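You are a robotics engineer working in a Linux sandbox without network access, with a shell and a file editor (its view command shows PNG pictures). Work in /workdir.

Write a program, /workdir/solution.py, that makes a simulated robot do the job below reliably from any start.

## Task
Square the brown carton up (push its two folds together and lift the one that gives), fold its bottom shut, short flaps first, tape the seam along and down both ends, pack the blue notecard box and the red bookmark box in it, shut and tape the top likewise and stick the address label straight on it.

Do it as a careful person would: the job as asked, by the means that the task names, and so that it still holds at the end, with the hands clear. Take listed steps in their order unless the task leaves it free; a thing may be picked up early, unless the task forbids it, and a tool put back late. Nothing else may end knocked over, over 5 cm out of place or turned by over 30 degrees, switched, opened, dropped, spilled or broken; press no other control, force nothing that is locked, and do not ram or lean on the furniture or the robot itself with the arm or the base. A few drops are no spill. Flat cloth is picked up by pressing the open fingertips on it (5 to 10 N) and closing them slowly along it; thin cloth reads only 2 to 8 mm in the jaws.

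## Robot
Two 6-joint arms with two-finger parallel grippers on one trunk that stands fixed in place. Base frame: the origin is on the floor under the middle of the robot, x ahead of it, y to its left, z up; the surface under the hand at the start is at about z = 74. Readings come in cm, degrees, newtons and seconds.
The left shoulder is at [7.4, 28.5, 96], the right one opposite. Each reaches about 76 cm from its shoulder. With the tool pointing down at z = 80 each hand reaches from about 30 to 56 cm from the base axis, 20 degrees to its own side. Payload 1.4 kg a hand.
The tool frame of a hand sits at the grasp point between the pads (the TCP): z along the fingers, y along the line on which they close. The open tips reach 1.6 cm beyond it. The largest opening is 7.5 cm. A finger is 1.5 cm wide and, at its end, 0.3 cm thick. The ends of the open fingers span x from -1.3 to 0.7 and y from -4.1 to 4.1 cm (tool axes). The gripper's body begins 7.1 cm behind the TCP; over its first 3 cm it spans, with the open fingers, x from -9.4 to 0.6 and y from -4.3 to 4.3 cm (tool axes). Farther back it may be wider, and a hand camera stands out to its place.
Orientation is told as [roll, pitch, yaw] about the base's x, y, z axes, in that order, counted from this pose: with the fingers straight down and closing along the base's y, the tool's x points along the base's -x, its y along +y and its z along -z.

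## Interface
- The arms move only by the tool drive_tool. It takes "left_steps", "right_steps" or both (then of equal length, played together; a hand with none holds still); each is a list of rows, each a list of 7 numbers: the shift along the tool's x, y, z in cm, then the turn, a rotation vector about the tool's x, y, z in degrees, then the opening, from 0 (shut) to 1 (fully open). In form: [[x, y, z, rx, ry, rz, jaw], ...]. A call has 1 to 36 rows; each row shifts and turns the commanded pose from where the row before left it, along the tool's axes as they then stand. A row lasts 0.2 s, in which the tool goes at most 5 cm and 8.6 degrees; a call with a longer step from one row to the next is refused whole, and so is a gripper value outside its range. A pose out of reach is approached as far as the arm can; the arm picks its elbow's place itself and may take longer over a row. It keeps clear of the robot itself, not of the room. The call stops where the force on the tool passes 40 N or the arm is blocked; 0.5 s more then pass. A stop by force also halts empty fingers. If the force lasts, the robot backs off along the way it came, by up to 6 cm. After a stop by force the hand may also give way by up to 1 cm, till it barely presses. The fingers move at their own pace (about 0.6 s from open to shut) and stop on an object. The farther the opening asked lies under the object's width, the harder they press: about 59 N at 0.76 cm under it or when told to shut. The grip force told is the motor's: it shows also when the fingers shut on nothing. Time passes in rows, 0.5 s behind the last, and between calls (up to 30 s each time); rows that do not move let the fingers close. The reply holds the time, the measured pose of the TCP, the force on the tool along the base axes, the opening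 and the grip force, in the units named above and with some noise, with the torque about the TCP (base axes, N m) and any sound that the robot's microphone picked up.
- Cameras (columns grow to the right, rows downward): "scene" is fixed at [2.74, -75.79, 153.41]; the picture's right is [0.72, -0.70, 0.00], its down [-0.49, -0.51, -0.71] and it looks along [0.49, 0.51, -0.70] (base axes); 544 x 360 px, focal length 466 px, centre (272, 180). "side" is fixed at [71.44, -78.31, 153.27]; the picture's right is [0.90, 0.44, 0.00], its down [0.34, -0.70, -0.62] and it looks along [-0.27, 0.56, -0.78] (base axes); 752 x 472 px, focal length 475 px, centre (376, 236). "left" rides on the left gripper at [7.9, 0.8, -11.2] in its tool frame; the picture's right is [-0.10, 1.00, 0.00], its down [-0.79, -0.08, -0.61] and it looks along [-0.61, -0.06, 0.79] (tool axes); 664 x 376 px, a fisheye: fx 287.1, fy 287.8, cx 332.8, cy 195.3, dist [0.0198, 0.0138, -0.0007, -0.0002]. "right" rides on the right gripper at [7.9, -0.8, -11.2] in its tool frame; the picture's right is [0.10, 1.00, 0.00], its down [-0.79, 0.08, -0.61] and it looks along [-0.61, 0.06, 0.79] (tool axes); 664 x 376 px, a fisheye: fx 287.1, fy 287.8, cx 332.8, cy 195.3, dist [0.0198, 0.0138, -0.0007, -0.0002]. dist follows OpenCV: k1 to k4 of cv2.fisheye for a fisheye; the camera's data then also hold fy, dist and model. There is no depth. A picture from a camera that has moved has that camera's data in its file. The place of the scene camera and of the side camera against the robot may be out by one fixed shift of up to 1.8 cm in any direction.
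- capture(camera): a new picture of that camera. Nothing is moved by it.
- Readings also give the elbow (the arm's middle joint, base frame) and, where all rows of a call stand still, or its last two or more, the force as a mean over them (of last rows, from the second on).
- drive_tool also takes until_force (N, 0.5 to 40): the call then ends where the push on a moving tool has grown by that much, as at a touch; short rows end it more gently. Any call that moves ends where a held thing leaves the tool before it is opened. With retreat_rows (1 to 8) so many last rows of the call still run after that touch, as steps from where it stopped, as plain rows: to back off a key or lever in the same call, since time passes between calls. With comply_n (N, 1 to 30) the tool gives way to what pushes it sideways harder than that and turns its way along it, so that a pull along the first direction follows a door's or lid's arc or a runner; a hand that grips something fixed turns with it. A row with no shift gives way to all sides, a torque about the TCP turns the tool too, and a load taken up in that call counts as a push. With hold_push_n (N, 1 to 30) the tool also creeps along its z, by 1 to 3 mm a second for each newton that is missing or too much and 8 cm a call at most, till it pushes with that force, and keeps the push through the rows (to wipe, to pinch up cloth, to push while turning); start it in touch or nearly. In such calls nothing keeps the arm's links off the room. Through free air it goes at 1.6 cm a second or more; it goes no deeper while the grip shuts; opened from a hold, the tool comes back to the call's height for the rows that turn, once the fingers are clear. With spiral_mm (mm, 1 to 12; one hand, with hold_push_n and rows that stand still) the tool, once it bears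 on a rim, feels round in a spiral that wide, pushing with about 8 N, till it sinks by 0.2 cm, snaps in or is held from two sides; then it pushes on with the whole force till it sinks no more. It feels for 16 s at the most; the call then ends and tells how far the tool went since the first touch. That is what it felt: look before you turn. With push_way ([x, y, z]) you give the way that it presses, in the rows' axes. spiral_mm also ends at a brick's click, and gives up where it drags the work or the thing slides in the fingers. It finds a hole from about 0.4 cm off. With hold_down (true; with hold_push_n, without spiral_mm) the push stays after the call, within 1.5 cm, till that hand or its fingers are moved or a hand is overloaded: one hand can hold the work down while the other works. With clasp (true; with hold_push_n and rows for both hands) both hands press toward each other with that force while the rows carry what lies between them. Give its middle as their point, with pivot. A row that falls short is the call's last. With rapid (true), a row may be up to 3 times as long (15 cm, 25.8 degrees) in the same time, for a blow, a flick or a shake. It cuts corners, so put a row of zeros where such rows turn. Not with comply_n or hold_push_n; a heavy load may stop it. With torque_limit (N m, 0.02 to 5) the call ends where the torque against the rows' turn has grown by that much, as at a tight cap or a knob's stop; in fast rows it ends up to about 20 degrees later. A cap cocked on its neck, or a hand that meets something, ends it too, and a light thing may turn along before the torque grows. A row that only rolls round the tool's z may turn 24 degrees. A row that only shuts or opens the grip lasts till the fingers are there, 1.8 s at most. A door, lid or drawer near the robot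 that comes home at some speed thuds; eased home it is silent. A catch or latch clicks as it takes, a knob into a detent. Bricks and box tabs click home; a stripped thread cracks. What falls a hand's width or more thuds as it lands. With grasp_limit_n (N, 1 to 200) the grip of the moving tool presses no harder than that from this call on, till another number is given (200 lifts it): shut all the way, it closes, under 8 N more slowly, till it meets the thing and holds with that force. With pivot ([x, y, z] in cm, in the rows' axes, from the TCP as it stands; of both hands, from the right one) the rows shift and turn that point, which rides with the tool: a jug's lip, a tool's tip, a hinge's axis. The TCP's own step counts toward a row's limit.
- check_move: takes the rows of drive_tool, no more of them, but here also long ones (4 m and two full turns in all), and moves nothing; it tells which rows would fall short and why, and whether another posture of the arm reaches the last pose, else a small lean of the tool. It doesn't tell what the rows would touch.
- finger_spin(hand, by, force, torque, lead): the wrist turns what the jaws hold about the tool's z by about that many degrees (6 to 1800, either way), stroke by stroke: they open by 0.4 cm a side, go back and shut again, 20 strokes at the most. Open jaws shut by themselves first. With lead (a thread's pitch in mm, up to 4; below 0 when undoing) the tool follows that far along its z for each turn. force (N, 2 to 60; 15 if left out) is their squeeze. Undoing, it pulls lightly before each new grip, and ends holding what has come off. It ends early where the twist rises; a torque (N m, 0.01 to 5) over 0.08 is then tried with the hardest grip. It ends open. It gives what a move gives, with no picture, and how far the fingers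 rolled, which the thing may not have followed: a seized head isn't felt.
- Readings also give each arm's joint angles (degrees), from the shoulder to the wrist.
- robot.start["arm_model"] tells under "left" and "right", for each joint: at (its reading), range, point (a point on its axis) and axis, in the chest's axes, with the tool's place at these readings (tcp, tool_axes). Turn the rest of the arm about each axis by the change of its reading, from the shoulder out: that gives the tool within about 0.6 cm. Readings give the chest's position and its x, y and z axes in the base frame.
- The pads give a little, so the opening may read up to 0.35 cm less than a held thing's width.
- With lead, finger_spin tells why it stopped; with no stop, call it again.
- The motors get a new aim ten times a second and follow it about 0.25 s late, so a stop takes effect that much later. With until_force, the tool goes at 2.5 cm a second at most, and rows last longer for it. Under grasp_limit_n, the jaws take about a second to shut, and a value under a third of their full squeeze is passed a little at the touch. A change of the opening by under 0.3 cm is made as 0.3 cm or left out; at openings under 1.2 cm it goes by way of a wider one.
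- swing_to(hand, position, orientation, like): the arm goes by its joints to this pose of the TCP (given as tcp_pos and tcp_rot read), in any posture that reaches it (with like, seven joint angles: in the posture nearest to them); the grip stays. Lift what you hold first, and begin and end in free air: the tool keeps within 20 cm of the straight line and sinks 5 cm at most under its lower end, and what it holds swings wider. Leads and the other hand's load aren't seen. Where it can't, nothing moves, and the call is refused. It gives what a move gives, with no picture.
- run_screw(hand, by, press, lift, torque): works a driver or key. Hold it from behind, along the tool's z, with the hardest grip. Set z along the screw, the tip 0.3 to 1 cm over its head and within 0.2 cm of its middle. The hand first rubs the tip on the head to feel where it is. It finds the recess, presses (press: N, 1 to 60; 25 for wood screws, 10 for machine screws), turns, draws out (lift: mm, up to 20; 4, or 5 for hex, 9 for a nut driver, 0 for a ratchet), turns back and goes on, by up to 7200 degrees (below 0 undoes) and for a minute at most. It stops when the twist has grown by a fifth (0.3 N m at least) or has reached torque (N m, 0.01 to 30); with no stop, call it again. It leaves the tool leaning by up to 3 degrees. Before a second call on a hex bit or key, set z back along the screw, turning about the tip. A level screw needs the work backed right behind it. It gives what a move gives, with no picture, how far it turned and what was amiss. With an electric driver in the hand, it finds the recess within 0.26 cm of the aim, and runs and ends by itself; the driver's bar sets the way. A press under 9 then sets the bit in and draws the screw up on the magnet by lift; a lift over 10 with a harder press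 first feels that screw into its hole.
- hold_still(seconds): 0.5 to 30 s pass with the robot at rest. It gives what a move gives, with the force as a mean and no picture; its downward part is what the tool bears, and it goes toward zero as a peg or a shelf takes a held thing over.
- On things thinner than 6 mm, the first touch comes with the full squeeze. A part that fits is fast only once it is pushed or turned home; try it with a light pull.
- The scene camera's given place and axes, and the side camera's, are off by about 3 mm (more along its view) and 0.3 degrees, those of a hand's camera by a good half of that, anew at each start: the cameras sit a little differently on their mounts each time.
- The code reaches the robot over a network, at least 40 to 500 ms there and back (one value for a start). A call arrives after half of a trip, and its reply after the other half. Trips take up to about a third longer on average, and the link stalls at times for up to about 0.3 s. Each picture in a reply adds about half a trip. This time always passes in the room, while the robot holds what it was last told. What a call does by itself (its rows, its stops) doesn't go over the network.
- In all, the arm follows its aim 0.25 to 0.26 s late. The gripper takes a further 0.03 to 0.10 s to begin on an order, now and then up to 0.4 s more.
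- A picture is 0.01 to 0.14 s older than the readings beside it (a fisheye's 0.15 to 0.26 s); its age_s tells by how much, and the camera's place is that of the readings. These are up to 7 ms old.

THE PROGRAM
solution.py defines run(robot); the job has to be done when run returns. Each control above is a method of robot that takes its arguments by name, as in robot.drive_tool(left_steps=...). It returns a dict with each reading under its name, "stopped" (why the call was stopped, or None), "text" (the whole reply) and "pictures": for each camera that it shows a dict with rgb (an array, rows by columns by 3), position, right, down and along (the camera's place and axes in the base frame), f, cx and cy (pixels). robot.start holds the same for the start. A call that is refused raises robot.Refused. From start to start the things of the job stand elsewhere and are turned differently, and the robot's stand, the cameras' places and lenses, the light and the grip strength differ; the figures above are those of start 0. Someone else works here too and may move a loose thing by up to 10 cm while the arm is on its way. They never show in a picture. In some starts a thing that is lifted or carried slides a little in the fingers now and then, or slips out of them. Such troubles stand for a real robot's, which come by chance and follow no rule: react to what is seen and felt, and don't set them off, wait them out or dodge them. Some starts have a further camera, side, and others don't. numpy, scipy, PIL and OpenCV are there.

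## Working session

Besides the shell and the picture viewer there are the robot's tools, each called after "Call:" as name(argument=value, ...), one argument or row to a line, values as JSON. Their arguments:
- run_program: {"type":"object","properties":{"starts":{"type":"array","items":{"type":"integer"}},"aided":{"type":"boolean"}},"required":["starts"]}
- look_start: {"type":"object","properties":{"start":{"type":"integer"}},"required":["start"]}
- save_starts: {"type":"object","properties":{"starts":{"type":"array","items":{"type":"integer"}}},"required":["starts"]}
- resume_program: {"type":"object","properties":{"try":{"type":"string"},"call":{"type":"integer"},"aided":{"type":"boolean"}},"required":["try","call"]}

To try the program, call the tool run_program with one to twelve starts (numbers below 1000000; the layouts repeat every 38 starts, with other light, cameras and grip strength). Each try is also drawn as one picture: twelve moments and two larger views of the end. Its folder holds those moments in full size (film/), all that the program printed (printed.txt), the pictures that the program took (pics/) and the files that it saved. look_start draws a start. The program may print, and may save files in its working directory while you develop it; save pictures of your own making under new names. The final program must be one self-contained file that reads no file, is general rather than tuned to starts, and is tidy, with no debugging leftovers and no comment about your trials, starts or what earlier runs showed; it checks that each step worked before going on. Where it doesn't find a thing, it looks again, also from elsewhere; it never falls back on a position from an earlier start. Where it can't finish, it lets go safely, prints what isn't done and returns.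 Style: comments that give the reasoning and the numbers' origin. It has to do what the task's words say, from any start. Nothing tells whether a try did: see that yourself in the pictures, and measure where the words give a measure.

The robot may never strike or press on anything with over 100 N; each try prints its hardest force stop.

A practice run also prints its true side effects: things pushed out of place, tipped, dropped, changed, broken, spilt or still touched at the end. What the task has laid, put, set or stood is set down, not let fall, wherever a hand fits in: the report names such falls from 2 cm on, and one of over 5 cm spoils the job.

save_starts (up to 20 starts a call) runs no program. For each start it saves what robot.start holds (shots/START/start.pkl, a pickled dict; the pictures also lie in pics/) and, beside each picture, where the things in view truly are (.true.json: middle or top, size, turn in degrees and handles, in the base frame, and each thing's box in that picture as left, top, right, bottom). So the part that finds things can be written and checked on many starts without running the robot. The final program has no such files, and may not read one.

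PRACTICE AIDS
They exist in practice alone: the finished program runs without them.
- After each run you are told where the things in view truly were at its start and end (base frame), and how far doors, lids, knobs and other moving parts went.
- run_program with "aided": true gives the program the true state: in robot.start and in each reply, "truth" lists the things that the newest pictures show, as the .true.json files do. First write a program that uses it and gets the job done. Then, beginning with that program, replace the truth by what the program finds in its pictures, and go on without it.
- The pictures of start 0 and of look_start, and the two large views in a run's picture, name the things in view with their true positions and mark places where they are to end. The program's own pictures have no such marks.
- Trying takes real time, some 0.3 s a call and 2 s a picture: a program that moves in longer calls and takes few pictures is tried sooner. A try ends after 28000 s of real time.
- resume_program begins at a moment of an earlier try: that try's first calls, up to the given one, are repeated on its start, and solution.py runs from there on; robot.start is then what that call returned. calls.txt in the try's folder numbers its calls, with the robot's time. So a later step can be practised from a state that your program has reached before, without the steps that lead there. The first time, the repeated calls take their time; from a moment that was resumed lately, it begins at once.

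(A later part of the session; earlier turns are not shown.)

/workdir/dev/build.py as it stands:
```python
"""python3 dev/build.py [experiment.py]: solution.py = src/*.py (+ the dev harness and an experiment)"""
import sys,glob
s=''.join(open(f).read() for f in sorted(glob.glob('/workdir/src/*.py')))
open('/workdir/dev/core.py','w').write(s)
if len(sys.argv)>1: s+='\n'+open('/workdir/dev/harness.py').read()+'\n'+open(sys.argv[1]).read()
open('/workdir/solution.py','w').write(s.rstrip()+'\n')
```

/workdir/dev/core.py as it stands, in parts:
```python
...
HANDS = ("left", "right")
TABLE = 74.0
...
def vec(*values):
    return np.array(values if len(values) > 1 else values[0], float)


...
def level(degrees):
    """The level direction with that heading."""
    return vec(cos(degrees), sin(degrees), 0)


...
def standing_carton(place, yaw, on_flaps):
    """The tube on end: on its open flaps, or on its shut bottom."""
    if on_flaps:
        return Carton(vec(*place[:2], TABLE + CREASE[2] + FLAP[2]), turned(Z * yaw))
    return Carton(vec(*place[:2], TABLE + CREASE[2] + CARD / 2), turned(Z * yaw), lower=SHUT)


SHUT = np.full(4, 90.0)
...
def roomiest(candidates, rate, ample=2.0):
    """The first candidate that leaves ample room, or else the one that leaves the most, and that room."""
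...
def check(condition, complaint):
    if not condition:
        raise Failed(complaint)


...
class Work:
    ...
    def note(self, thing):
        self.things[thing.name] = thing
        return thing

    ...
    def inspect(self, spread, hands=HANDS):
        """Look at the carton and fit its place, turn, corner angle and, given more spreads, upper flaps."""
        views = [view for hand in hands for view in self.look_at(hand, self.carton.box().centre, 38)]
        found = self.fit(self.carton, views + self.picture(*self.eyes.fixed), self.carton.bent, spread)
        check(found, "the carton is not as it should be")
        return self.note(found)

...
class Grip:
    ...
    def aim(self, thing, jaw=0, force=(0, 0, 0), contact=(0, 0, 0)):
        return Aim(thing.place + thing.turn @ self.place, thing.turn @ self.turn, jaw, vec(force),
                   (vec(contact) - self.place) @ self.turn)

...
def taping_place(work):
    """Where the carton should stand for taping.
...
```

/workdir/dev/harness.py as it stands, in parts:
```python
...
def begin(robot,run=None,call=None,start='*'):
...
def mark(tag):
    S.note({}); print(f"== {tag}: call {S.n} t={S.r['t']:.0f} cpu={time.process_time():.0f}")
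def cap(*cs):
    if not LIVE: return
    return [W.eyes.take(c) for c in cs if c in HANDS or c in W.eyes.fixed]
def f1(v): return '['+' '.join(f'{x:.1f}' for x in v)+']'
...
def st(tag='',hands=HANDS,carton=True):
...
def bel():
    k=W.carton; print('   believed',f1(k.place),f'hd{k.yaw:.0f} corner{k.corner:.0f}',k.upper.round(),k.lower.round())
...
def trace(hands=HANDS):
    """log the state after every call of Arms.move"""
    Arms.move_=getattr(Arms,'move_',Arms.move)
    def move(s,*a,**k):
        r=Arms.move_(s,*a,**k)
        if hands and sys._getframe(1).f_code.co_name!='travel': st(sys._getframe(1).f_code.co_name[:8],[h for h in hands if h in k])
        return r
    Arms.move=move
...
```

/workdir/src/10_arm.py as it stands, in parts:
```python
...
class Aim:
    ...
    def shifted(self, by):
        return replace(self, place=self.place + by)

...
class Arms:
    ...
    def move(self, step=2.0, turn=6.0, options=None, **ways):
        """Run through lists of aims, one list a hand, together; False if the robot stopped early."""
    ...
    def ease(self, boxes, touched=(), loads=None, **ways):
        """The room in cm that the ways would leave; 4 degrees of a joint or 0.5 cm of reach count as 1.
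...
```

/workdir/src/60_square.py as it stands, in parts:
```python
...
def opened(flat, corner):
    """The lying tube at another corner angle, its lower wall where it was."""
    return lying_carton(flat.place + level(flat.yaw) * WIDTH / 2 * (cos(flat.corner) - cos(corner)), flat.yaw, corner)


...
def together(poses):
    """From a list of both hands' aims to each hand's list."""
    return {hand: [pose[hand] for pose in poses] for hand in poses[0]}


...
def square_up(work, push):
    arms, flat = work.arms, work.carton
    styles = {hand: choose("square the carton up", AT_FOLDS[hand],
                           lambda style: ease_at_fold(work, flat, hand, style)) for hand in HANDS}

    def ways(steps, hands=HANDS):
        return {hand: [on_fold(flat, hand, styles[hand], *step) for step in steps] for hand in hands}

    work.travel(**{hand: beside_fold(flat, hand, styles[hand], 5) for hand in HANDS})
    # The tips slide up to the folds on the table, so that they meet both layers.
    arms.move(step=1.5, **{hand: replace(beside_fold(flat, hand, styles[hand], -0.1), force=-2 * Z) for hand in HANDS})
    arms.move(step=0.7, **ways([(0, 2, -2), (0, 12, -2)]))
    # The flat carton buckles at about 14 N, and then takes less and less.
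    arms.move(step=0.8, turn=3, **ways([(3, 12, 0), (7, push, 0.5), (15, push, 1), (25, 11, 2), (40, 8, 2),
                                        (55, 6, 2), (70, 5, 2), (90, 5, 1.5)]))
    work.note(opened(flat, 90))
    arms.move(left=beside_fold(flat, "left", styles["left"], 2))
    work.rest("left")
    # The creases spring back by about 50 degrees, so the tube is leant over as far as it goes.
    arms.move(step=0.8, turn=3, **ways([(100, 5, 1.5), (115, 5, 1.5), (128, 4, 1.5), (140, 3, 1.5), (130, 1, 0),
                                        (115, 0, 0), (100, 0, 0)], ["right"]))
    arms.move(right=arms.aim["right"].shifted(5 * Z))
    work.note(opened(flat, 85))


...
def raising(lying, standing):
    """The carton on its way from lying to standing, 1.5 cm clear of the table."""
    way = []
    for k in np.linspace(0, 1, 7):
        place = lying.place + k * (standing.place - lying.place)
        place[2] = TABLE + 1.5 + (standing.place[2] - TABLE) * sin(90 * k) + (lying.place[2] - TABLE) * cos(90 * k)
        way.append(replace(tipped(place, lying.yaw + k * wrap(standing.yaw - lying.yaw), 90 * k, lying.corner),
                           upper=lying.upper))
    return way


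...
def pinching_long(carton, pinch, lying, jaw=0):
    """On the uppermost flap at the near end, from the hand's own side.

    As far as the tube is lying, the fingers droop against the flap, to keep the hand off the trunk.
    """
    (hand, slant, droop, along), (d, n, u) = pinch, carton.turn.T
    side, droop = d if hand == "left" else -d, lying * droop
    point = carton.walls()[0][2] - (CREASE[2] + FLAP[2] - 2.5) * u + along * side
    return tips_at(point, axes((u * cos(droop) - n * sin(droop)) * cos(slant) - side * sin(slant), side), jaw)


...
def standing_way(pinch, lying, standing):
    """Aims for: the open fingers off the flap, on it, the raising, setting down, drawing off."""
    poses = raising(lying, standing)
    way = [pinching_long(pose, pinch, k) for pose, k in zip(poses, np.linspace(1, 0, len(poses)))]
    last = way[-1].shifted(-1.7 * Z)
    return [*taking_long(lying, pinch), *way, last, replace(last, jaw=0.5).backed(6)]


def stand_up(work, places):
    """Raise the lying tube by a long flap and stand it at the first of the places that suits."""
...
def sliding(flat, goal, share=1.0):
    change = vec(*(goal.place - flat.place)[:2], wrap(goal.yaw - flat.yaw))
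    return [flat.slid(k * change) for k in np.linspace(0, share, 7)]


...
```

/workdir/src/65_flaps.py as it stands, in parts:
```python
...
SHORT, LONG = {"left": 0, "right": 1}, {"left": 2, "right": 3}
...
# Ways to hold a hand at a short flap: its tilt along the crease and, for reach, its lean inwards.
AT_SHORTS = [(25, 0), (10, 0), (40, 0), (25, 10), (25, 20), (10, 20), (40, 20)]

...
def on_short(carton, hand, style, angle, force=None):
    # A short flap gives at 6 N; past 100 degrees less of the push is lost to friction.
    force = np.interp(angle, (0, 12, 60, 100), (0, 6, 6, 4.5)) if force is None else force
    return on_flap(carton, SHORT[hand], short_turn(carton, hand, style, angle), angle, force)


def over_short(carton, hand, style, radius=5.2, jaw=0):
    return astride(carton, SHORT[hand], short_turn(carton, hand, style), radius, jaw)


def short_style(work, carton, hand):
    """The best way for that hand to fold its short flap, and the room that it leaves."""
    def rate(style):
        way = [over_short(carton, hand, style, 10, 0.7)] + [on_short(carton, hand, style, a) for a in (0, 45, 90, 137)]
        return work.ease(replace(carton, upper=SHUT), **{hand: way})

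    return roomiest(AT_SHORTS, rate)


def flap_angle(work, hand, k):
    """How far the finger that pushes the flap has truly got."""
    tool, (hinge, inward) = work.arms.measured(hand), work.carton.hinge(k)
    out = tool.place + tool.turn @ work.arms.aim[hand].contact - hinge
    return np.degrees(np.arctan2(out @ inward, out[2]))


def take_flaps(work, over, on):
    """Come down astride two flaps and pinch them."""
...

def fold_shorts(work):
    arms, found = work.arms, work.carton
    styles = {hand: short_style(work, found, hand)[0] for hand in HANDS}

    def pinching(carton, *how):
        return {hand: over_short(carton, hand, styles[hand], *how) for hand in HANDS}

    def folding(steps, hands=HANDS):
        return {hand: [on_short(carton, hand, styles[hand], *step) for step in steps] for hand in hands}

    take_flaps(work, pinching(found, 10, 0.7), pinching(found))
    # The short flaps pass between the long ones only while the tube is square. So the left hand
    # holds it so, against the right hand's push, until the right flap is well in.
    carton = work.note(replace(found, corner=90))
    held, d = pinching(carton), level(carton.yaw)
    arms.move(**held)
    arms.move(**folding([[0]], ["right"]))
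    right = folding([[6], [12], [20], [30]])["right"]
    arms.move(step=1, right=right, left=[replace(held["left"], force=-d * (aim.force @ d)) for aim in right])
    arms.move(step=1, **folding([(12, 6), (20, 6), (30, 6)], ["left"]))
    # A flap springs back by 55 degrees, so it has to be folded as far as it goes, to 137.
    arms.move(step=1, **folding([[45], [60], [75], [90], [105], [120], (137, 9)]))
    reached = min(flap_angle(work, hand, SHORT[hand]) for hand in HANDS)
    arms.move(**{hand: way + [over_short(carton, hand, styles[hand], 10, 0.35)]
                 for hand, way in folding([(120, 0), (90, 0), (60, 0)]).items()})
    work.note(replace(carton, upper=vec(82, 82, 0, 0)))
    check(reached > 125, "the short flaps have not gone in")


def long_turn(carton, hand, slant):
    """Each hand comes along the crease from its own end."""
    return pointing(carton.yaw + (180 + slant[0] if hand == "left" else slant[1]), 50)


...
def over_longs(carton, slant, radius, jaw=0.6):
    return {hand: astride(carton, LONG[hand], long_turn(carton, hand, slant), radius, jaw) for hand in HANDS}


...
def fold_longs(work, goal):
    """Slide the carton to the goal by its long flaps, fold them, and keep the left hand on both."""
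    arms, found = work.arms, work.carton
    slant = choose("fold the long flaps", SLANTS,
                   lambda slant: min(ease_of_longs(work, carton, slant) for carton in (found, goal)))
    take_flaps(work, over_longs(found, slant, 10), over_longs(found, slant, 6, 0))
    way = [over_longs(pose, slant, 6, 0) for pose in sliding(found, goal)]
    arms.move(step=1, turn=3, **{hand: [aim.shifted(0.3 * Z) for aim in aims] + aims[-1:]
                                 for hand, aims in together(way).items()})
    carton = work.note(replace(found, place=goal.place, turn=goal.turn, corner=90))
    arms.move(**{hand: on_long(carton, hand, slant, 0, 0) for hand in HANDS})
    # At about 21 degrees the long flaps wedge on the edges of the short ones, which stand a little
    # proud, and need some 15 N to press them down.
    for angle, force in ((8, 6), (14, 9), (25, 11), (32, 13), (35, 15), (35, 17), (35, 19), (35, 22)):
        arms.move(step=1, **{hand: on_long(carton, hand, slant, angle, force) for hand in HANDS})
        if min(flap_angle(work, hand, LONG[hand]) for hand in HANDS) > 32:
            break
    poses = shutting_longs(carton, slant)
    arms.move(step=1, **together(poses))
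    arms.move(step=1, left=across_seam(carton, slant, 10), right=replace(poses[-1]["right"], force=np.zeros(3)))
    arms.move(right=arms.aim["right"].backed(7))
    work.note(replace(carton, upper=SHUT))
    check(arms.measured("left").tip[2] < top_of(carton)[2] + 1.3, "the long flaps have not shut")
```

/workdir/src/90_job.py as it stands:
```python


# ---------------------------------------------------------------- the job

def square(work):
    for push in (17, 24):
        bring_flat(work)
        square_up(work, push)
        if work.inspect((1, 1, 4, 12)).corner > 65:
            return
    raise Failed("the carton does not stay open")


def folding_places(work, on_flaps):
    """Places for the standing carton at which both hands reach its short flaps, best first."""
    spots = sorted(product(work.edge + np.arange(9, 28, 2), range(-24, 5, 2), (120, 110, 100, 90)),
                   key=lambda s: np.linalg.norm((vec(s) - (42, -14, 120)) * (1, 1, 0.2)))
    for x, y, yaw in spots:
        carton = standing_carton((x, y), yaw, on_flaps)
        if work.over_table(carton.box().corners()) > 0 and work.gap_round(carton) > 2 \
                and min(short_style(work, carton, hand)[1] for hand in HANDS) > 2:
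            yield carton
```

Call:
resume_program(
  try="055_start18",
  call=82,
  aided=true,
)

```text
start 18: the program crashed; ended at 327 s after 84 calls; force stops 0; side effects: order carton left bottom is still touched; order carton right bottom is still touched; picture: runs/057_start18/film.png
truly, at the start (base frame, cm): brown carton middle [45.7, -18.2, 74.2], turned 1.0 degrees; blue notecard box middle [44.0, 5.3, 75.6], turned -154.0 degrees; brown carton inside top [45.8, -22.4, 81.6], turned 1.0 degrees; red bookmark box middle [40.8, 20.9, 75.3], turned 110.0 degrees; address label middle [59.3, 10.5, 81.5], turned -69.0 degrees; brown carton left wall middle [42.4, -18.3, 74.8], turned to 2.0 degrees (shut 90.0, open 0.0); brown carton left top flap middle [42.3, -10.2, 74.8], turned to 0.0 degrees (shut 90.0, open 0.0); brown carton left bottom flap middle [42.6, -26.4, 74.8], turned to 0.0 degrees (shut 90.0, open 0.0); brown carton front top flap middle [45.5, -9.7, 74.2], turned to 0.0 degrees (shut 90.0, open 0.0); brown carton front bottom flap middle [45.9, -26.7, 74.2], turned to 0.0 degrees (shut 90.0, open 0.0); label feeder middle [62.5, 11.8, 77.7], turned -69.0 degrees; brown carton back top flap middle [60.0, -9.4, 75.1], turned to 0.0 degrees (shut 90.0, open 0.0); brown carton back wall middle [60.2, -17.9, 75.1], turned to 178.0 degrees (shut 90.0, open 0.0); brown carton back bottom flap middle [60.3, -26.4, 75.1], turned to 0.0 degrees (shut 90.0, open 0.0); brown carton right top flap middle [63.3, -9.8, 74.4], turned to -0.0 degrees (shut 90.0, open 0.0); red tape gun middle [49.5, -47.6, 76.9], turned 10.0 degrees
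truly, at the end (base frame, cm): brown carton middle [38.4, -14.6, 86.1], turned -40.0 degrees; blue notecard box middle [52.6, 28.5, 75.6], turned -180.0 degrees; brown carton inside top [43.3, -8.9, 90.2], turned -40.0 degrees; red bookmark box middle [40.8, 20.9, 75.3], turned 110.0 degrees; address label middle [59.3, 10.5, 81.5], turned -69.0 degrees; brown carton left bottom flap middle [36.8, -3.8, 94.2], turned to 1.7 degrees (shut 90.0, open 0.0); brown carton right bottom flap middle [51.3, -15.0, 92.4], turned to 58.6 degrees (shut 90.0, open 0.0); brown carton left wall middle [36.7, -3.8, 86.0], turned to 71.3 degrees (shut 90.0, open 0.0); brown carton front bottom flap middle [38.4, -14.6, 94.6], turned to -1.5 degrees (shut 90.0, open 0.0); brown carton right wall middle [52.9, -17.7, 86.0], turned to 71.3 degrees (shut 90.0, open 0.0); brown carton back bottom flap middle [52.2, -5.5, 94.1], turned to -27.1 degrees (shut 90.0, open 0.0); brown carton back wall middle [51.1, -6.8, 86.0], turned to 108.7 degrees (shut 90.0, open 0.0); brown carton left top flap middle [36.6, -3.8, 77.9], turned to -0.4 degrees (shut 90.0, open 0.0); brown carton right top flap middle [52.9, -17.8, 77.9], turned to -1.3 degrees (shut 90.0, open 0.0); brown carton front top flap middle [38.0, -15.1, 77.6], turned to -9.4 degrees (shut 90.0, open 0.0); brown carton back top flap middle [50.6, -7.5, 77.6], turned to 12.3 degrees (shut 90.0, open 0.0)
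truly, parts that move: brown carton left wall turns from 90 (shut) to 0 (open) degrees: 2 at the start, 2 to 102.7 on the way, 71.3 at the end; brown carton left top flap turns from 90 (shut) to 0 (open) degrees: 0 at the start, -0.4 to 0.4 on the way, -0.4 at the end; brown carton left bottom flap turns from 90 (shut) to 0 (open) degrees: 0 at the start, -7.5 to 14.8 on the way, 1.7 at the end; brown carton front top flap turns from 90 (shut) to 0 (open) degrees: 0 at the start, -9.4 to 4.5 on the way, -9.4 at the end; brown carton front bottom flap turns from 90 (shut) to 0 (open) degrees: 0 at the start, -3.5 to 0.3 on the way, -1.5 at the end; brown carton back top flap turns from 90 (shut) to 0 (open) degrees: 0 at the start, -0.2 to 12.3 on the way, 12.3 at the end; brown carton back wall turns from 90 (shut) to 0 (open) degrees: 178 at the start, 77.3 to 178 on the way, 108.7 at the end; brown carton back bottom flap turns from 90 (shut) to 0 (open) degrees: 0 at the start, -28.5 to 0.6 on the way, -27.1 at the end
Traceback (most recent call last):
  File "solution.py", line 1876, in run
    fold_shorts(w); w.inspect((1,1,4,3,8,8,3,3)); bel(); st(); mark('shorts')
    ~~~~~~~~~~~^^^
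  File "solution.py", line 1589, in fold_shorts
    arms.move(**{hand: way + [over_short(carton, hand, styles[hand], 10, 0.35)]
    ~~~~~~~~~^^^^^^^^^^^^^^^^^^^^^^^^^^^^^^^^^^^^^^^^^^^^^^^^^^^^^^^^^^^^^^^^^^
  File "solution.py", line 1850, in move
    r=Arms.move_(s,*a,**k)
  File "solution.py", line 329, in move
    new[hand] = (aim, self.command_for(hand, aim))
                      ~~~~~~~~~~~~~~~~^^^^^^^^^^^
  File "solution.py", line 312, in command_for
    raise Failed(f"the {hand} hand cannot reach {aim.place.round()}")
<run_path>.Failed: the left hand cannot reach [ 35.  -4. 102.]
```

```bash
cd /workdir; cat runs/057_start18/log.txt | cut -c1-220
```

```text
#91 bring_fl L e[0.2 -0.1 0.7] F[0.5 -0.7 -8.0] w0.0 R e[-0.0 -0.2 0.3] F[0.6 0.5 -7.2] w0.0
#92 bring_fl L e[0.0 -0.7 0.7] F[0.4 -2.0 -7.2] w0.0 R e[1.0 -0.5 0.3] F[-2.8 2.8 -6.7] w0.0
#93 bring_fl L e[-0.2 0.0 -0.4] F[-0.2 0.5 1.1] w0.0 R e[-0.1 -0.2 -0.2] F[-0.2 0.2 0.8] w0.0
#102 bring_fl L e[0.3 0.0 0.6] F[0.2 -0.7 -8.0] w0.0 R e[-0.0 0.2 0.3] F[0.9 0.2 -8.0] w0.0
#103 bring_fl L e[0.7 -0.6 0.6] F[0.6 2.6 -6.2] w0.0 R e[1.1 0.1 0.4] F[-3.5 1.1 -5.0] w0.0
#104 bring_fl L e[0.0 -0.1 -0.5] F[-0.7 0.7 1.8] w0.0 R e[-0.1 0.1 -0.3] F[-0.9 -0.6 2.7] w0.0
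#113 bring_fl c[43.9 -14.2 74.6] hd101 dz0.02 th0 sh2 B:0,-0,0,0 T:0,-0,0,0 L e[0.3 0.1 0.6] F[0.3 -0.8 -8.2] w0.0 R e[0.0 0.3 0.3] F[0.8 0.1 -7.9] w0.0
#114 bring_fl c[43.5 -14.0 74.6] hd99 dz0.02 th0 sh2 B:0,-0,0,0 T:0,-0,0,0 L e[0.3 -0.9 0.6] F[-0.1 2.3 -6.5] w0.0 R e[1.2 -0.0 0.4] F[-3.8 1.1 -4.8] w0.0
#115 bring_fl c[43.5 -14.0 74.6] hd99 dz0.02 th0 sh2 B:0,-0,0,0 T:0,-0,0,0 L e[-0.1 -0.0 -0.5] F[-0.5 0.7 1.7] w0.0 R e[-0.1 -0.2 -0.2] F[-0.3 0.1 1.3] w0.0
#124 square_u c[43.5 -14.0 74.6] hd99 dz0.02 th0 sh2 B:0,-0,0,0 T:0,-0,0,0 L e[-0.2 0.1 0.2] F[0.3 -0.9 -3.2] w0.0 R e[0.1 0.1 0.3] F[-0.2 0.2 -2.6] w1.0
#125 square_u c[43.4 -13.9 74.6] hd99 dz0.02 th0 sh2 B:0,-0,0,0 T:0,-0,0,0 L e[-0.0 0.1 0.1] F[1.9 -12.5 -4.1] w0.0 R e[0.4 -0.3 0.2] F[-2.1 12.8 -2.6] w0.9
#126 square_u c[42.2 -6.6 81.8] hd99 dz0.01 th0 sh93 B:0,-0,0,0 T:0,-0,0,0 L e[0.0 0.1 0.1] F[0.1 -2.1 -3.3] w0.0 R e[0.2 0.2 -0.2] F[-0.4 0.6 -4.2] w1.0
#127 square_u c[42.2 -6.6 81.6] hd99 dz0.00 th0 sh92 B:0,-0,0,0 T:0,-0,0,0 L e[0.1 -0.1 -0.3] F[-0.4 1.0 1.6] w0.0
#129 square_u c[42.0 -5.3 81.5] hd99 dz-0.00 th0 sh103 B:0,-0,0,0 T:0,-0,0,0 R e[-0.0 0.3 0.1] F[-0.1 -0.7 0.2] w1.0
#130 square_u c[42.4 -8.2 81.5] hd99 dz0.00 th0 sh79 B:0,-0,0,0 T:0,-0,0,0 R e[-0.0 0.1 -0.5] F[0.1 -1.1 1.8] w1.0
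   believed [42.4 -8.4 81.2] hd99 corner77 [0. 0. 0. 0.] [0. 0. 0. 0.]
#139  c[42.5 -8.3 81.5] hd99 dz0.00 th0 sh78 B:0,-0,0,0 T:0,-0,0,0 L e[-0.0 0.2 0.1] F[-0.0 -0.6 -0.5] w0.0 R e[0.0 0.3 0.0] F[0.1 -0.5 0.2] w1.0
== squared: call 139 t=269 cpu=8
#142 stand_up c[42.5 -8.3 81.5] hd99 dz0.00 th0 sh78 B:0,-0,0,0 T:0,-0,0,0 L e[0.1 0.0 -0.1] F[-1.0 0.6 0.6] w3.8
#143 grip c[42.0 -8.0 81.5] hd96 dz-0.05 th2 sh57 B:0,-0,0,-28 T:0,-0,2,0 L e[0.7 -1.1 2.4] F[-4.0 3.7 -0.4] w0.3
#144 stand_up c[44.4 -11.9 88.4] hd120 dz-0.08 th77 sh60 B:0,-0,0,-11 T:0,-0,4,0 L e[1.0 -0.1 2.3] F[0.3 -1.8 -1.9] w0.2
#145 stand_up c[44.9 -11.8 88.5] hd120 dz-0.12 th81 sh53 B:0,-0,0,-5 T:-0,-0,4,0 L e[1.5 -0.4 3.7] F[0.6 -2.3 -3.5] w0.2
#146 grip c[44.2 -12.5 86.1] hd127 dz0.00 th90 sh59 B:0,-0,0,-8 T:-0,0,2,-0 L e[0.6 0.2 0.4] F[-0.7 -0.4 -0.3] w3.8
#147 stand_up c[43.2 -12.0 86.1] hd132 dz0.00 th90 sh63 B:0,-0,0,-8 T:-0,0,2,-0 L e[0.2 -0.3 0.1] F[-1.0 1.2 0.7] w3.8
> [42.0 -14.0 86.2] 120
   believed [43.2 -11.9 86.2] hd132 corner116 [0. 0. 0. 0.] [0. 0. 0. 0.]
#156  c[43.2 -12.0 86.1] hd132 dz0.00 th90 sh63 B:0,-0,0,-8 T:-0,0,2,-0 L e[0.1 -0.1 -0.1] F[-0.4 0.3 0.3] w3.8 R e[-0.1 0.1 -0.2] F[-0.1 -0.2 0.5] w1.0
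== stood: call 156 t=301 cpu=9
#159 take_fla c[43.2 -12.0 86.1] hd132 dz0.00 th90 sh63 B:0,-0,0,-8 T:-0,0,2,-0 L e[0.0 -0.4 -0.1] F[-0.0 0.5 0.6] w5.2 R e[-0.0 0.4 -0.3] F[-0.2 -0.6 0.9] w5.3
#160 take_fla c[43.2 -12.1 86.2] hd134 dz0.00 th90 sh62 B:-7,2,0,-8 T:-0,0,1,-0 L e[-0.3 0.4 -0.4] F[0.5 -0.6 0.6] w0.2 R e[0.2 -0.1 -0.1] F[-0.6 0.2 0.7] w0.2
#161 take_fla c[43.2 -12.1 86.2] hd134 dz0.00 th90 sh62 B:-8,2,0,-8 T:-0,0,1,-0 L e[-0.3 0.4 -0.4] F[0.5 -0.6 0.6] w0.2 R e[0.2 -0.1 -0.1] F[-0.6 0.2 0.7] w0.2
#162 fold_sho c[43.4 -11.8 86.3] hd134 dz-0.01 th90 sh88 B:-7,0,0,-8 T:-0,0,1,-0 L e[-0.7 0.5 -0.4] F[0.9 -0.5 0.6] w0.2 R e[0.3 0.1 0.1] F[-0.5 -0.1 0.0] w0.2
#163 fold_sho c[44.2 -11.4 86.4] hd139 dz-0.02 th90 sh83 B:-7,1,0,-8 T:-0,0,1,-0 R e[0.2 0.2 -0.4] F[-0.8 -0.4 1.6] w2.7
#164 fold_sho c[44.2 -11.5 86.5] hd140 dz-0.04 th90 sh81 B:-6,34,0,-8 T:-0,0,1,-0 L e[-0.6 0.2 -0.4] F[4.3 -4.0 0.7] w0.2 R e[0.3 0.4 -0.2] F[-4.3 3.1 -1.6] w2.7
#165 fold_sho c[43.7 -11.7 86.1] hd138 dz0.00 th90 sh67 B:15,32,-4,-11 T:-0,0,1,-0 L e[-1.5 0.9 -0.3] F[5.6 -4.8 -4.0] w2.7
#166 fold_sho c[45.3 -10.9 86.0] hd139 dz0.00 th90 sh71 B:2,59,-2,-27 T:-0,-1,-9,12 L e[-1.2 3.9 4.0] F[2.3 -1.7 -24.5] w2.6 R e[2.0 1.0 6.3] F[9.0 0.4 -23.4] w2.7
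```

View /workdir/runs/057_start18/film.png

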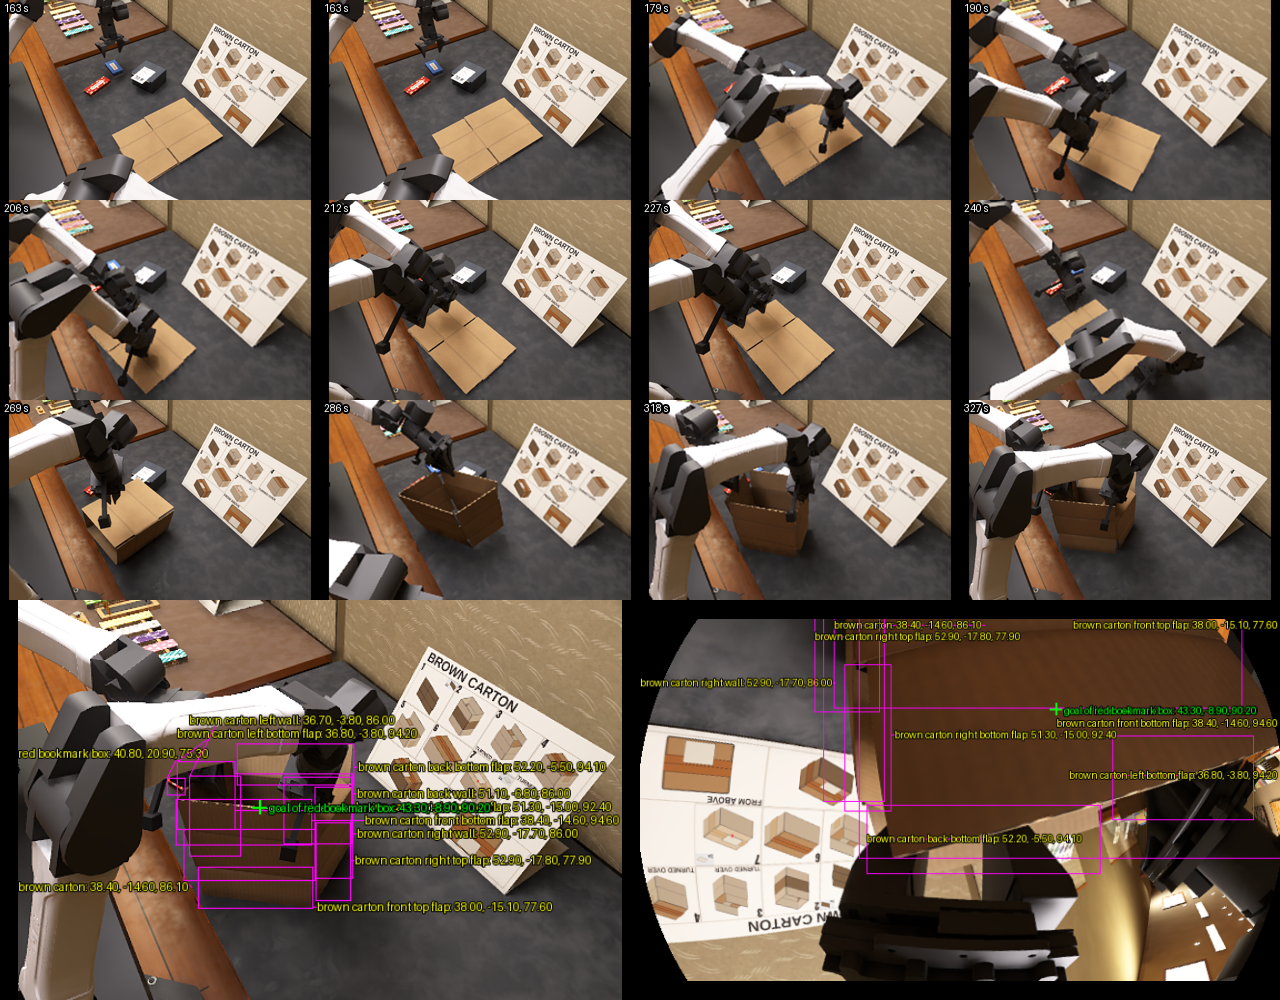

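```bash
cd /workdir
python3 - <<'E'
p='src/60_square.py'; s=open(p).read()
s=s.replace('''"""The carton on its way from lying to standing, 1.5 cm clear of the table."""''','''"""The carton on its way from lying to standing, 2.5 cm clear of the table."""''').replace("place[2] = TABLE + 1.5 +","place[2] = TABLE + 2.5 +")
s=s.replace('''    As far as the tube is lying, the fingers droop against the flap, to keep the hand off the trunk.
''','''    As far as the tube is lying, the fingers droop against the flap, to keep the hand off the trunk.
    That leaves the flap bent out by 8 degrees, which the standing pose allows for.
''').replace("side, droop = d if hand == \"left\" else -d, lying * droop","side, droop = d if hand == \"left\" else -d, lying * (droop + 8) - 8")
s=s.replace("last = way[-1].shifted(-1.7 * Z)","last = way[-1].shifted(-2.6 * Z)")
s=s.replace("opened(flat, 85)","opened(flat, 80)")
open(p,'w').write(s)
p='src/65_flaps.py'; s=open(p).read()
a=s.index('def short_style'); b=s.index('def flap_angle')
s=s[:a]+'''def short_style(work, hand, found, goal):
    """The best way for that hand to take its short flap and fold it at the goal, and the room left."""
    def rate(style):
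        way = [over_short(goal, hand, style, 9, 0.7)] + [on_short(goal, hand, style, a) for a in (0, 45, 90, 137)]
        return min(work.ease(replace(goal, upper=SHUT), **{hand: way}),
                   work.ease(replace(found, upper=SHUT), **{hand: over_short(found, hand, style, 9, 0.7)}) + 1)

    return roomiest(AT_SHORTS, rate)


'''+s[b:]
a=s.index('def fold_shorts'); b=s.index('def long_turn')
s=s[:a]+'''def slide_by_flaps(work, goal, pinching):
    """Slide the carton, held by two flaps, to the goal and make it square on the way."""
    found = work.carton
    way = [pinching(replace(pose, corner=corner))
           for pose, corner in zip(sliding(found, goal), np.linspace(found.corner, 90, 7))]
    work.arms.move(step=1, turn=3, **{hand: [aim.shifted(0.3 * Z) for aim in aims] + aims[-1:]
                                      for hand, aims in together(way).items()})
    return work.note(replace(found, place=goal.place, turn=goal.turn, corner=90))


def fold_shorts(work, goal):
    arms, found = work.arms, work.carton
    styles = {hand: short_style(work, hand, found, goal)[0] for hand in HANDS}

    def pinching(carton, *how):
        return {hand: over_short(carton, hand, styles[hand], *how) for hand in HANDS}

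    def folding(steps, hands=HANDS):
        return {hand: [on_short(carton, hand, styles[hand], *step) for step in steps] for hand in hands}

    take_flaps(work, pinching(found, 9, 0.7), pinching(found))
    carton = slide_by_flaps(work, goal, pinching)
    # The short flaps pass between the long ones only while the tube is square. So the left hand
    # holds it so, against the right hand's push, until the right flap is well in.
    held, d, first = arms.aim["left"], level(carton.yaw), [(6, 4), [12], [20], [30], [40], [50]]
    right = folding(first)["right"]
    arms.move(step=1, right=right, left=[replace(held, force=-d * (aim.force @ d)) for aim in right])
    arms.move(step=1, **folding(first, ["left"]))
    # A flap springs back by 55 degrees, so it has to be folded as far as it goes, to 137.
    for steps in ([[60], [75], [90]], [[105], [120], (137, 9)]):
        arms.move(step=1, **folding(steps))
        reached = min(flap_angle(work, hand, SHORT[hand]) for hand in HANDS)
        if reached < 75:
            break
    arms.move(**{hand: way + [over_short(carton, hand, styles[hand], 9, 0.35)]
                 for hand, way in folding([(min(reached, angle), 0) for angle in (120, 90, 60)]).items()})
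    work.note(replace(carton, upper=vec(82, 82, 0, 0)))
    check(reached > 125, "the short flaps have not gone in")


'''+s[b:]
s=s.replace('''    way = [over_longs(pose, slant, 6, 0) for pose in sliding(found, goal)]
    arms.move(step=1, turn=3, **{hand: [aim.shifted(0.3 * Z) for aim in aims] + aims[-1:]
                                 for hand, aims in together(way).items()})
    carton = work.note(replace(found, place=goal.place, turn=goal.turn, corner=90))
''','''    carton = slide_by_flaps(work, goal, lambda pose: over_longs(pose, slant, 6, 0))
''')
s=s.replace("(25, 20), (10, 20), (40, 20)]","(25, 20), (10, 20), (40, 20), (25, 30)]")
open(p,'w').write(s)
p='src/90_job.py'; s=open(p).read()
s=s.replace("short_style(work, carton, hand)[1]","short_style(work, hand, carton, carton)[1]")
open(p,'w').write(s)
E
cat > x/e.py <<'E'
def run(robot):
    w=begin(robot,57,139); trace()
    stand_up(w,folding_places(w,True)); g=w.carton; print('>',f1(w.carton.place),round(w.carton.yaw)); w.inspect((1,1,4,12)); bel(); st(); mark('stood')
    fold_shorts(w,g); w.inspect((1,1,4,3,8,8,3,3)); bel(); st(); mark('shorts')
    g=taping_place(w); print('>',f1(g.place),round(g.yaw)); fold_longs(w,g); cap('scene'); bel(); st(); mark('longs')
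E
python3 dev/build.py x/e.py; python3 dev/mock.py 18
```

```text
18 ok 35c 358r 8p 2s look=1.2/0s > [42.0 -14.0 86.2] 120 > [42.0 -15.0 86.2] 128
```

Call:
resume_program(
  try="057_start18",
  call=139,
  aided=true,
)

```text
start 18: the program crashed; ended at 328 s after 27 calls; force stops 0; side effects: order carton left bottom is still touched; order carton right bottom is still touched; picture: runs/058_start18/film.png
truly, at the start (base frame, cm): brown carton middle [45.7, -18.2, 74.2], turned 1.0 degrees; blue notecard box middle [44.0, 5.3, 75.6], turned -154.0 degrees; brown carton inside top [45.8, -22.4, 81.6], turned 1.0 degrees; red bookmark box middle [40.8, 20.9, 75.3], turned 110.0 degrees; address label middle [59.3, 10.5, 81.5], turned -69.0 degrees; brown carton left wall middle [42.4, -18.3, 74.8], turned to 2.0 degrees (shut 90.0, open 0.0); brown carton left top flap middle [42.3, -10.2, 74.8], turned to 0.0 degrees (shut 90.0, open 0.0); brown carton left bottom flap middle [42.6, -26.4, 74.8], turned to 0.0 degrees (shut 90.0, open 0.0); brown carton front top flap middle [45.5, -9.7, 74.2], turned to 0.0 degrees (shut 90.0, open 0.0); brown carton front bottom flap middle [45.9, -26.7, 74.2], turned to 0.0 degrees (shut 90.0, open 0.0); label feeder middle [62.5, 11.8, 77.7], turned -69.0 degrees; brown carton back top flap middle [60.0, -9.4, 75.1], turned to 0.0 degrees (shut 90.0, open 0.0); brown carton back wall middle [60.2, -17.9, 75.1], turned to 178.0 degrees (shut 90.0, open 0.0); brown carton back bottom flap middle [60.3, -26.4, 75.1], turned to 0.0 degrees (shut 90.0, open 0.0); brown carton right top flap middle [63.3, -9.8, 74.4], turned to -0.0 degrees (shut 90.0, open 0.0); red tape gun middle [49.5, -47.6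, 76.9], turned 10.0 degrees
truly, at the end (base frame, cm): brown carton middle [35.9, -15.7, 86.1], turned -57.0 degrees; blue notecard box middle [52.6, 28.5, 75.6], turned -180.0 degrees; brown carton inside top [42.1, -11.6, 90.4], turned -57.0 degrees; red bookmark box middle [40.8, 20.9, 75.3], turned 110.0 degrees; address label middle [59.3, 10.5, 81.5], turned -69.0 degrees; brown carton left bottom flap middle [37.6, -5.4, 93.9], turned to 27.1 degrees (shut 90.0, open 0.0); brown carton right bottom flap middle [48.1, -20.5, 94.0], turned to 21.1 degrees (shut 90.0, open 0.0); brown carton front bottom flap middle [35.8, -15.8, 94.7], turned to -2.8 degrees (shut 90.0, open 0.0); brown carton left wall middle [37.0, -3.8, 86.1], turned to 79.0 degrees (shut 90.0, open 0.0); brown carton right wall middle [48.6, -21.8, 86.1], turned to 79.0 degrees (shut 90.0, open 0.0); brown carton back bottom flap middle [50.2, -9.6, 94.6], turned to -11.1 degrees (shut 90.0, open 0.0); brown carton back wall middle [49.6, -9.9, 86.1], turned to 101.0 degrees (shut 90.0, open 0.0); brown carton left top flap middle [36.9, -3.8, 78.0], turned to -0.7 degrees (shut 90.0, open 0.0); brown carton right top flap middle [48.6, -21.8, 78.0], turned to -1.2 degrees (shut 90.0, open 0.0); brown carton front top flap middle [36.0, -15.6, 77.6], turned to 0.9 degrees (shut 90.0, open 0.0); brown carton back top flap middle [49.6, -10.0, 77.6], turned to 1.0 degrees (shut 90.0, open 0.0)
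truly, parts that move: brown carton left wall turns from 90 (shut) to 0 (open) degrees: 2 at the start, 2 to 102.7 on the way, 79 at the end; brown carton left top flap turns from 90 (shut) to 0 (open) degrees: 0 at the start, -0.7 to 0.4 on the way, -0.7 at the end; brown carton left bottom flap turns from 90 (shut) to 0 (open) degrees: 0 at the start, -7.1 to 40.7 on the way, 27.1 at the end; brown carton front top flap turns from 90 (shut) to 0 (open) degrees: 0 at the start, -9.5 to 4.9 on the way, 0.9 at the end; brown carton front bottom flap turns from 90 (shut) to 0 (open) degrees: 0 at the start, -11 to 0.4 on the way, -2.8 at the end; brown carton back top flap turns from 90 (shut) to 0 (open) degrees: 0 at the start, 0 to 14.1 on the way, 1 at the end; brown carton back wall turns from 90 (shut) to 0 (open) degrees: 178 at the start, 77.3 to 178 on the way, 101 at the end; brown carton back bottom flap turns from 90 (shut) to 0 (open) degrees: 0 at the start, -28.5 to 0.6 on the way, -11.1 at the end
Traceback (most recent call last):
  File "solution.py", line 1885, in run
    fold_shorts(w,g); w.inspect((1,1,4,3,8,8,3,3)); bel(); st(); mark('shorts')
    ~~~~~~~~~~~^^^^^
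  File "solution.py", line 1605, in fold_shorts
    check(reached > 125, "the short flaps have not gone in")
    ~~~~~^^^^^^^^^^^^^^^^^^^^^^^^^^^^^^^^^^^^^^^^^^^^^^^^^^^
  File "solution.py", line 960, in check
    raise Failed(complaint)
<run_path>.Failed: the short flaps have not gone in
```

```bash
cd /workdir; cat $(ls -d runs/* | tail -1)/log.txt | cut -c1-220
```

```text
#142 stand_up c[42.5 -8.3 81.5] hd99 dz0.00 th0 sh78 B:0,-0,0,0 T:0,-0,0,0 L e[0.1 0.1 -0.1] F[-0.5 0.2 0.3] w3.8
#143 grip c[42.5 -8.4 81.2] hd99 dz-0.01 th2 sh60 B:0,-0,0,-28 T:0,-0,2,0 L e[0.6 -1.1 2.7] F[-1.4 1.5 -2.0] w0.3
#144 stand_up c[42.0 -10.6 84.6] hd105 dz0.35 th71 sh64 B:0,-0,0,-10 T:0,-0,4,0 L e[0.6 0.0 1.9] F[1.2 -2.1 -1.9] w0.2
#145 stand_up c[42.4 -10.6 84.5] hd102 dz0.34 th76 sh52 B:0,-0,0,-2 T:-1,-0,5,0 L e[1.3 -0.8 4.2] F[1.2 -1.9 -3.9] w0.2
#146 grip c[40.8 -11.8 83.8] hd115 dz0.30 th89 sh56 B:-0,-0,0,-8 T:-1,0,2,-0 L e[0.4 0.2 0.4] F[-0.5 -0.4 -0.5] w3.8
#147 stand_up c[40.1 -11.4 83.8] hd118 dz0.27 th90 sh67 B:-0,-0,0,-8 T:-1,0,2,0 L e[0.3 -0.2 0.0] F[-1.2 1.1 0.9] w3.8
> [42.0 -14.0 86.2] 120
   believed [43.5 -11.2 86.2] hd136 corner113 [0. 0. 0. 0.] [0. 0. 0. 0.]
#156  c[43.6 -11.4 86.1] hd135 dz0.00 th90 sh67 B:-0,-0,0,-8 T:-1,0,2,0 L e[0.2 -0.1 -0.1] F[-0.4 0.3 0.5] w3.8 R e[-0.1 0.2 -0.1] F[-0.0 -0.3 0.4] w1.0
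== stood: call 156 t=302 cpu=1
#159 take_fla c[43.6 -11.4 86.1] hd135 dz0.00 th90 sh67 B:-0,-0,0,-8 T:-1,0,2,0 L e[0.1 -0.3 -0.4] F[-0.4 0.4 1.3] w5.2 R e[-0.0 0.5 -0.2] F[0.0 -0.7 0.6] w5.3
#160 take_fla c[43.5 -11.4 86.2] hd136 dz-0.00 th90 sh66 B:-7,1,0,-8 T:-1,0,1,-0 L e[-0.4 0.4 -0.5] F[0.5 -0.5 0.8] w0.2 R e[0.3 0.0 -0.0] F[-0.4 0.1 0.3] w0.2
#161 take_fla c[43.5 -11.4 86.2] hd136 dz-0.00 th90 sh66 B:-7,1,0,-8 T:-1,0,1,-0 L e[-0.4 0.4 -0.5] F[0.5 -0.5 0.9] w0.2 R e[0.3 0.0 0.0] F[-0.4 0.1 0.3] w0.2
#162 slide_by c[42.0 -13.9 86.2] hd120 dz0.00 th90 sh89 B:-7,0,0,-8 T:-1,0,1,-0 L e[-0.6 0.7 -0.4] F[0.8 -0.9 0.5] w0.2 R e[0.2 0.1 -0.1] F[-0.6 -0.2 0.8] w0.2
#163 fold_sho c[42.8 -13.2 86.2] hd127 dz-0.01 th90 sh81 B:-6,42,0,-8 T:-1,0,1,-0 L e[-0.9 0.7 -0.5] F[3.1 -4.1 0.5] w0.2 R e[0.8 -0.6 -0.3] F[-3.5 4.3 -2.8] w2.7
#164 fold_sho c[42.6 -12.9 86.1] hd123 dz0.00 th90 sh71 B:31,35,-9,-11 T:-1,0,1,1 L e[-1.7 2.4 0.3] F[4.7 -6.4 -8.7] w2.7
#165 fold_sho c[44.2 -12.3 86.0] hd123 dz0.00 th90 sh74 B:41,36,-11,-11 T:-1,-1,-10,14 L e[-0.5 3.7 3.4] F[4.5 -6.7 -18.0] w2.7 R e[2.8 -1.1 3.0] F[1.0 4.9 -14.0] w2.8
   #166 STOP stopped in row 4 (right hand): the held thing left the tool; the commanded pose is now the measured one
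#166 fold_sho c[43.3 -13.0 86.1] hd123 dz0.00 th90 sh79 B:27,21,-3,-11 T:-1,-1,1,1 L e[0.0 0.0 0.0] F[0.0 0.0 0.0] w2.5 R e[0.0 0.0 0.0] F[0.0 0.0 0.0] w2.5
```

```bash
cd /workdir; python3 - <<'E'
p='src/60_square.py'; s=open(p).read()
s=s.replace("lying * (droop + 8) - 8","8 + lying * (droop - 8)")
open(p,'w').write(s)
E
cat > x/e.py <<'E'
def run(robot):
    w=begin(robot,58,162); trace(); arms=w.arms; carton=w.note(standing_carton((42,-14),120,True))
    styles = {hand: short_style(w, hand, carton, carton)[0] for hand in HANDS}; print(styles)
    d=level(120); held=dict(arms.aim)
    def fo(h,*s): return on_short(carton,h,styles[h],*s)
    arms.move(step=1,left=replace(held['left'],force=-5*d),right=replace(held['right'],force=5*d))
    for s in [(8,6),[20],[30],[40],[50],[60]]:
        r=fo('right',*s); arms.move(step=1,right=r,left=replace(held['left'],force=-d*(r.force@d)))
    cap('right','left')
    arms.move(step=1,left=replace(held['left'],force=-5*d))
    for s in [(8,6),[20],[30],[40],[50],[60]]: arms.move(step=1,left=fo('left',*s))
    for s in [[75],[90],[105],[120],(137,9)]:
        arms.move(step=1,**{h:fo(h,*s) for h in HANDS})
        if min(flap_angle(w,h,SHORT[h]) for h in HANDS)<s[0]-18: break
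    cap('right','left')
E
python3 dev/build.py x/e.py; python3 dev/mock.py 18
```

```text
18 ok 19c 43r 0p 0s
```

Call:
resume_program(
  try="058_start18",
  call=162,
  aided=true,
)

```text
start 18: the program ran to its end; ended at 336 s after 21 calls; force stops 0; side effects: order carton left is still touched; order carton left bottom is still touched; picture: runs/059_start18/film.png
truly, at the start (base frame, cm): brown carton middle [45.7, -18.2, 74.2], turned 1.0 degrees; blue notecard box middle [44.0, 5.3, 75.6], turned -154.0 degrees; brown carton inside top [45.8, -22.4, 81.6], turned 1.0 degrees; red bookmark box middle [40.8, 20.9, 75.3], turned 110.0 degrees; address label middle [59.3, 10.5, 81.5], turned -69.0 degrees; brown carton left wall middle [42.4, -18.3, 74.8], turned to 2.0 degrees (shut 90.0, open 0.0); brown carton left top flap middle [42.3, -10.2, 74.8], turned to 0.0 degrees (shut 90.0, open 0.0); brown carton left bottom flap middle [42.6, -26.4, 74.8], turned to 0.0 degrees (shut 90.0, open 0.0); brown carton front top flap middle [45.5, -9.7, 74.2], turned to 0.0 degrees (shut 90.0, open 0.0); brown carton front bottom flap middle [45.9, -26.7, 74.2], turned to 0.0 degrees (shut 90.0, open 0.0); label feeder middle [62.5, 11.8, 77.7], turned -69.0 degrees; brown carton back top flap middle [60.0, -9.4, 75.1], turned to 0.0 degrees (shut 90.0, open 0.0); brown carton back wall middle [60.2, -17.9, 75.1], turned to 178.0 degrees (shut 90.0, open 0.0); brown carton back bottom flap middle [60.3, -26.4, 75.1], turned to 0.0 degrees (shut 90.0, open 0.0); brown carton right top flap middle [63.3, -9.8, 74.4], turned to -0.0 degrees (shut 90.0, open 0.0); red tape gun middle [49.5, -47.6, 76.9], turned 10.0 degrees
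truly, at the end (base frame, cm): brown carton middle [37.1, -21.9, 86.1], turned -60.0 degrees; blue notecard box middle [52.6, 28.5, 75.6], turned -180.0 degrees; brown carton inside top [43.5, -18.2, 90.4], turned -60.0 degrees; red bookmark box middle [40.8, 20.9, 75.3], turned 110.0 degrees; address label middle [59.3, 10.5, 81.5], turned -69.0 degrees; brown carton left bottom flap middle [38.6, -9.7, 94.3], turned to -3.9 degrees (shut 90.0, open 0.0); brown carton left wall middle [38.7, -9.9, 86.1], turned to 80.8 degrees (shut 90.0, open 0.0); brown carton front bottom flap middle [37.1, -21.9, 94.7], turned to 0.3 degrees (shut 90.0, open 0.0); brown carton back wall middle [50.9, -16.5, 86.1], turned to 99.2 degrees (shut 90.0, open 0.0); brown carton back bottom flap middle [51.4, -16.2, 94.6], turned to -8.0 degrees (shut 90.0, open 0.0); brown carton right bottom flap middle [48.5, -26.3, 93.5], turned to 38.3 degrees (shut 90.0, open 0.0); brown carton right wall middle [49.3, -28.4, 86.1], turned to 80.8 degrees (shut 90.0, open 0.0); brown carton front top flap middle [37.1, -21.8, 77.6], turned to 1.1 degrees (shut 90.0, open 0.0); brown carton left top flap middle [38.7, -9.9, 78.0], turned to -0.7 degrees (shut 90.0, open 0.0); brown carton back top flap middle [50.9, -16.5, 77.6], turned to 0.2 degrees (shut 90.0, open 0.0); brown carton right top flap middle [49.3, -28.5, 78.0], turned to 0.0 degrees (shut 90.0, open 0.0)
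truly, parts that move: brown carton left wall turns from 90 (shut) to 0 (open) degrees: 2 at the start, 2 to 91 on the way, 80.8 at the end; brown carton left top flap turns from 90 (shut) to 0 (open) degrees: 0 at the start, -0.7 to 0.3 on the way, -0.7 at the end; brown carton left bottom flap turns from 90 (shut) to 0 (open) degrees: 0 at the start, -8.4 to 9 on the way, -3.9 at the end; brown carton front top flap turns from 90 (shut) to 0 (open) degrees: 0 at the start, 0 to 4.9 on the way, 1.1 at the end; brown carton front bottom flap turns from 90 (shut) to 0 (open) degrees: 0 at the start, 0 to 0.4 on the way, 0.3 at the end; brown carton back top flap turns from 90 (shut) to 0 (open) degrees: 0 at the start, 0 to 0.2 on the way, 0.2 at the end; brown carton back wall turns from 90 (shut) to 0 (open) degrees: 178 at the start, 89 to 178 on the way, 99.2 at the end; brown carton back bottom flap turns from 90 (shut) to 0 (open) degrees: 0 at the start, -28.5 to 0.5 on the way, -8 at the end
```

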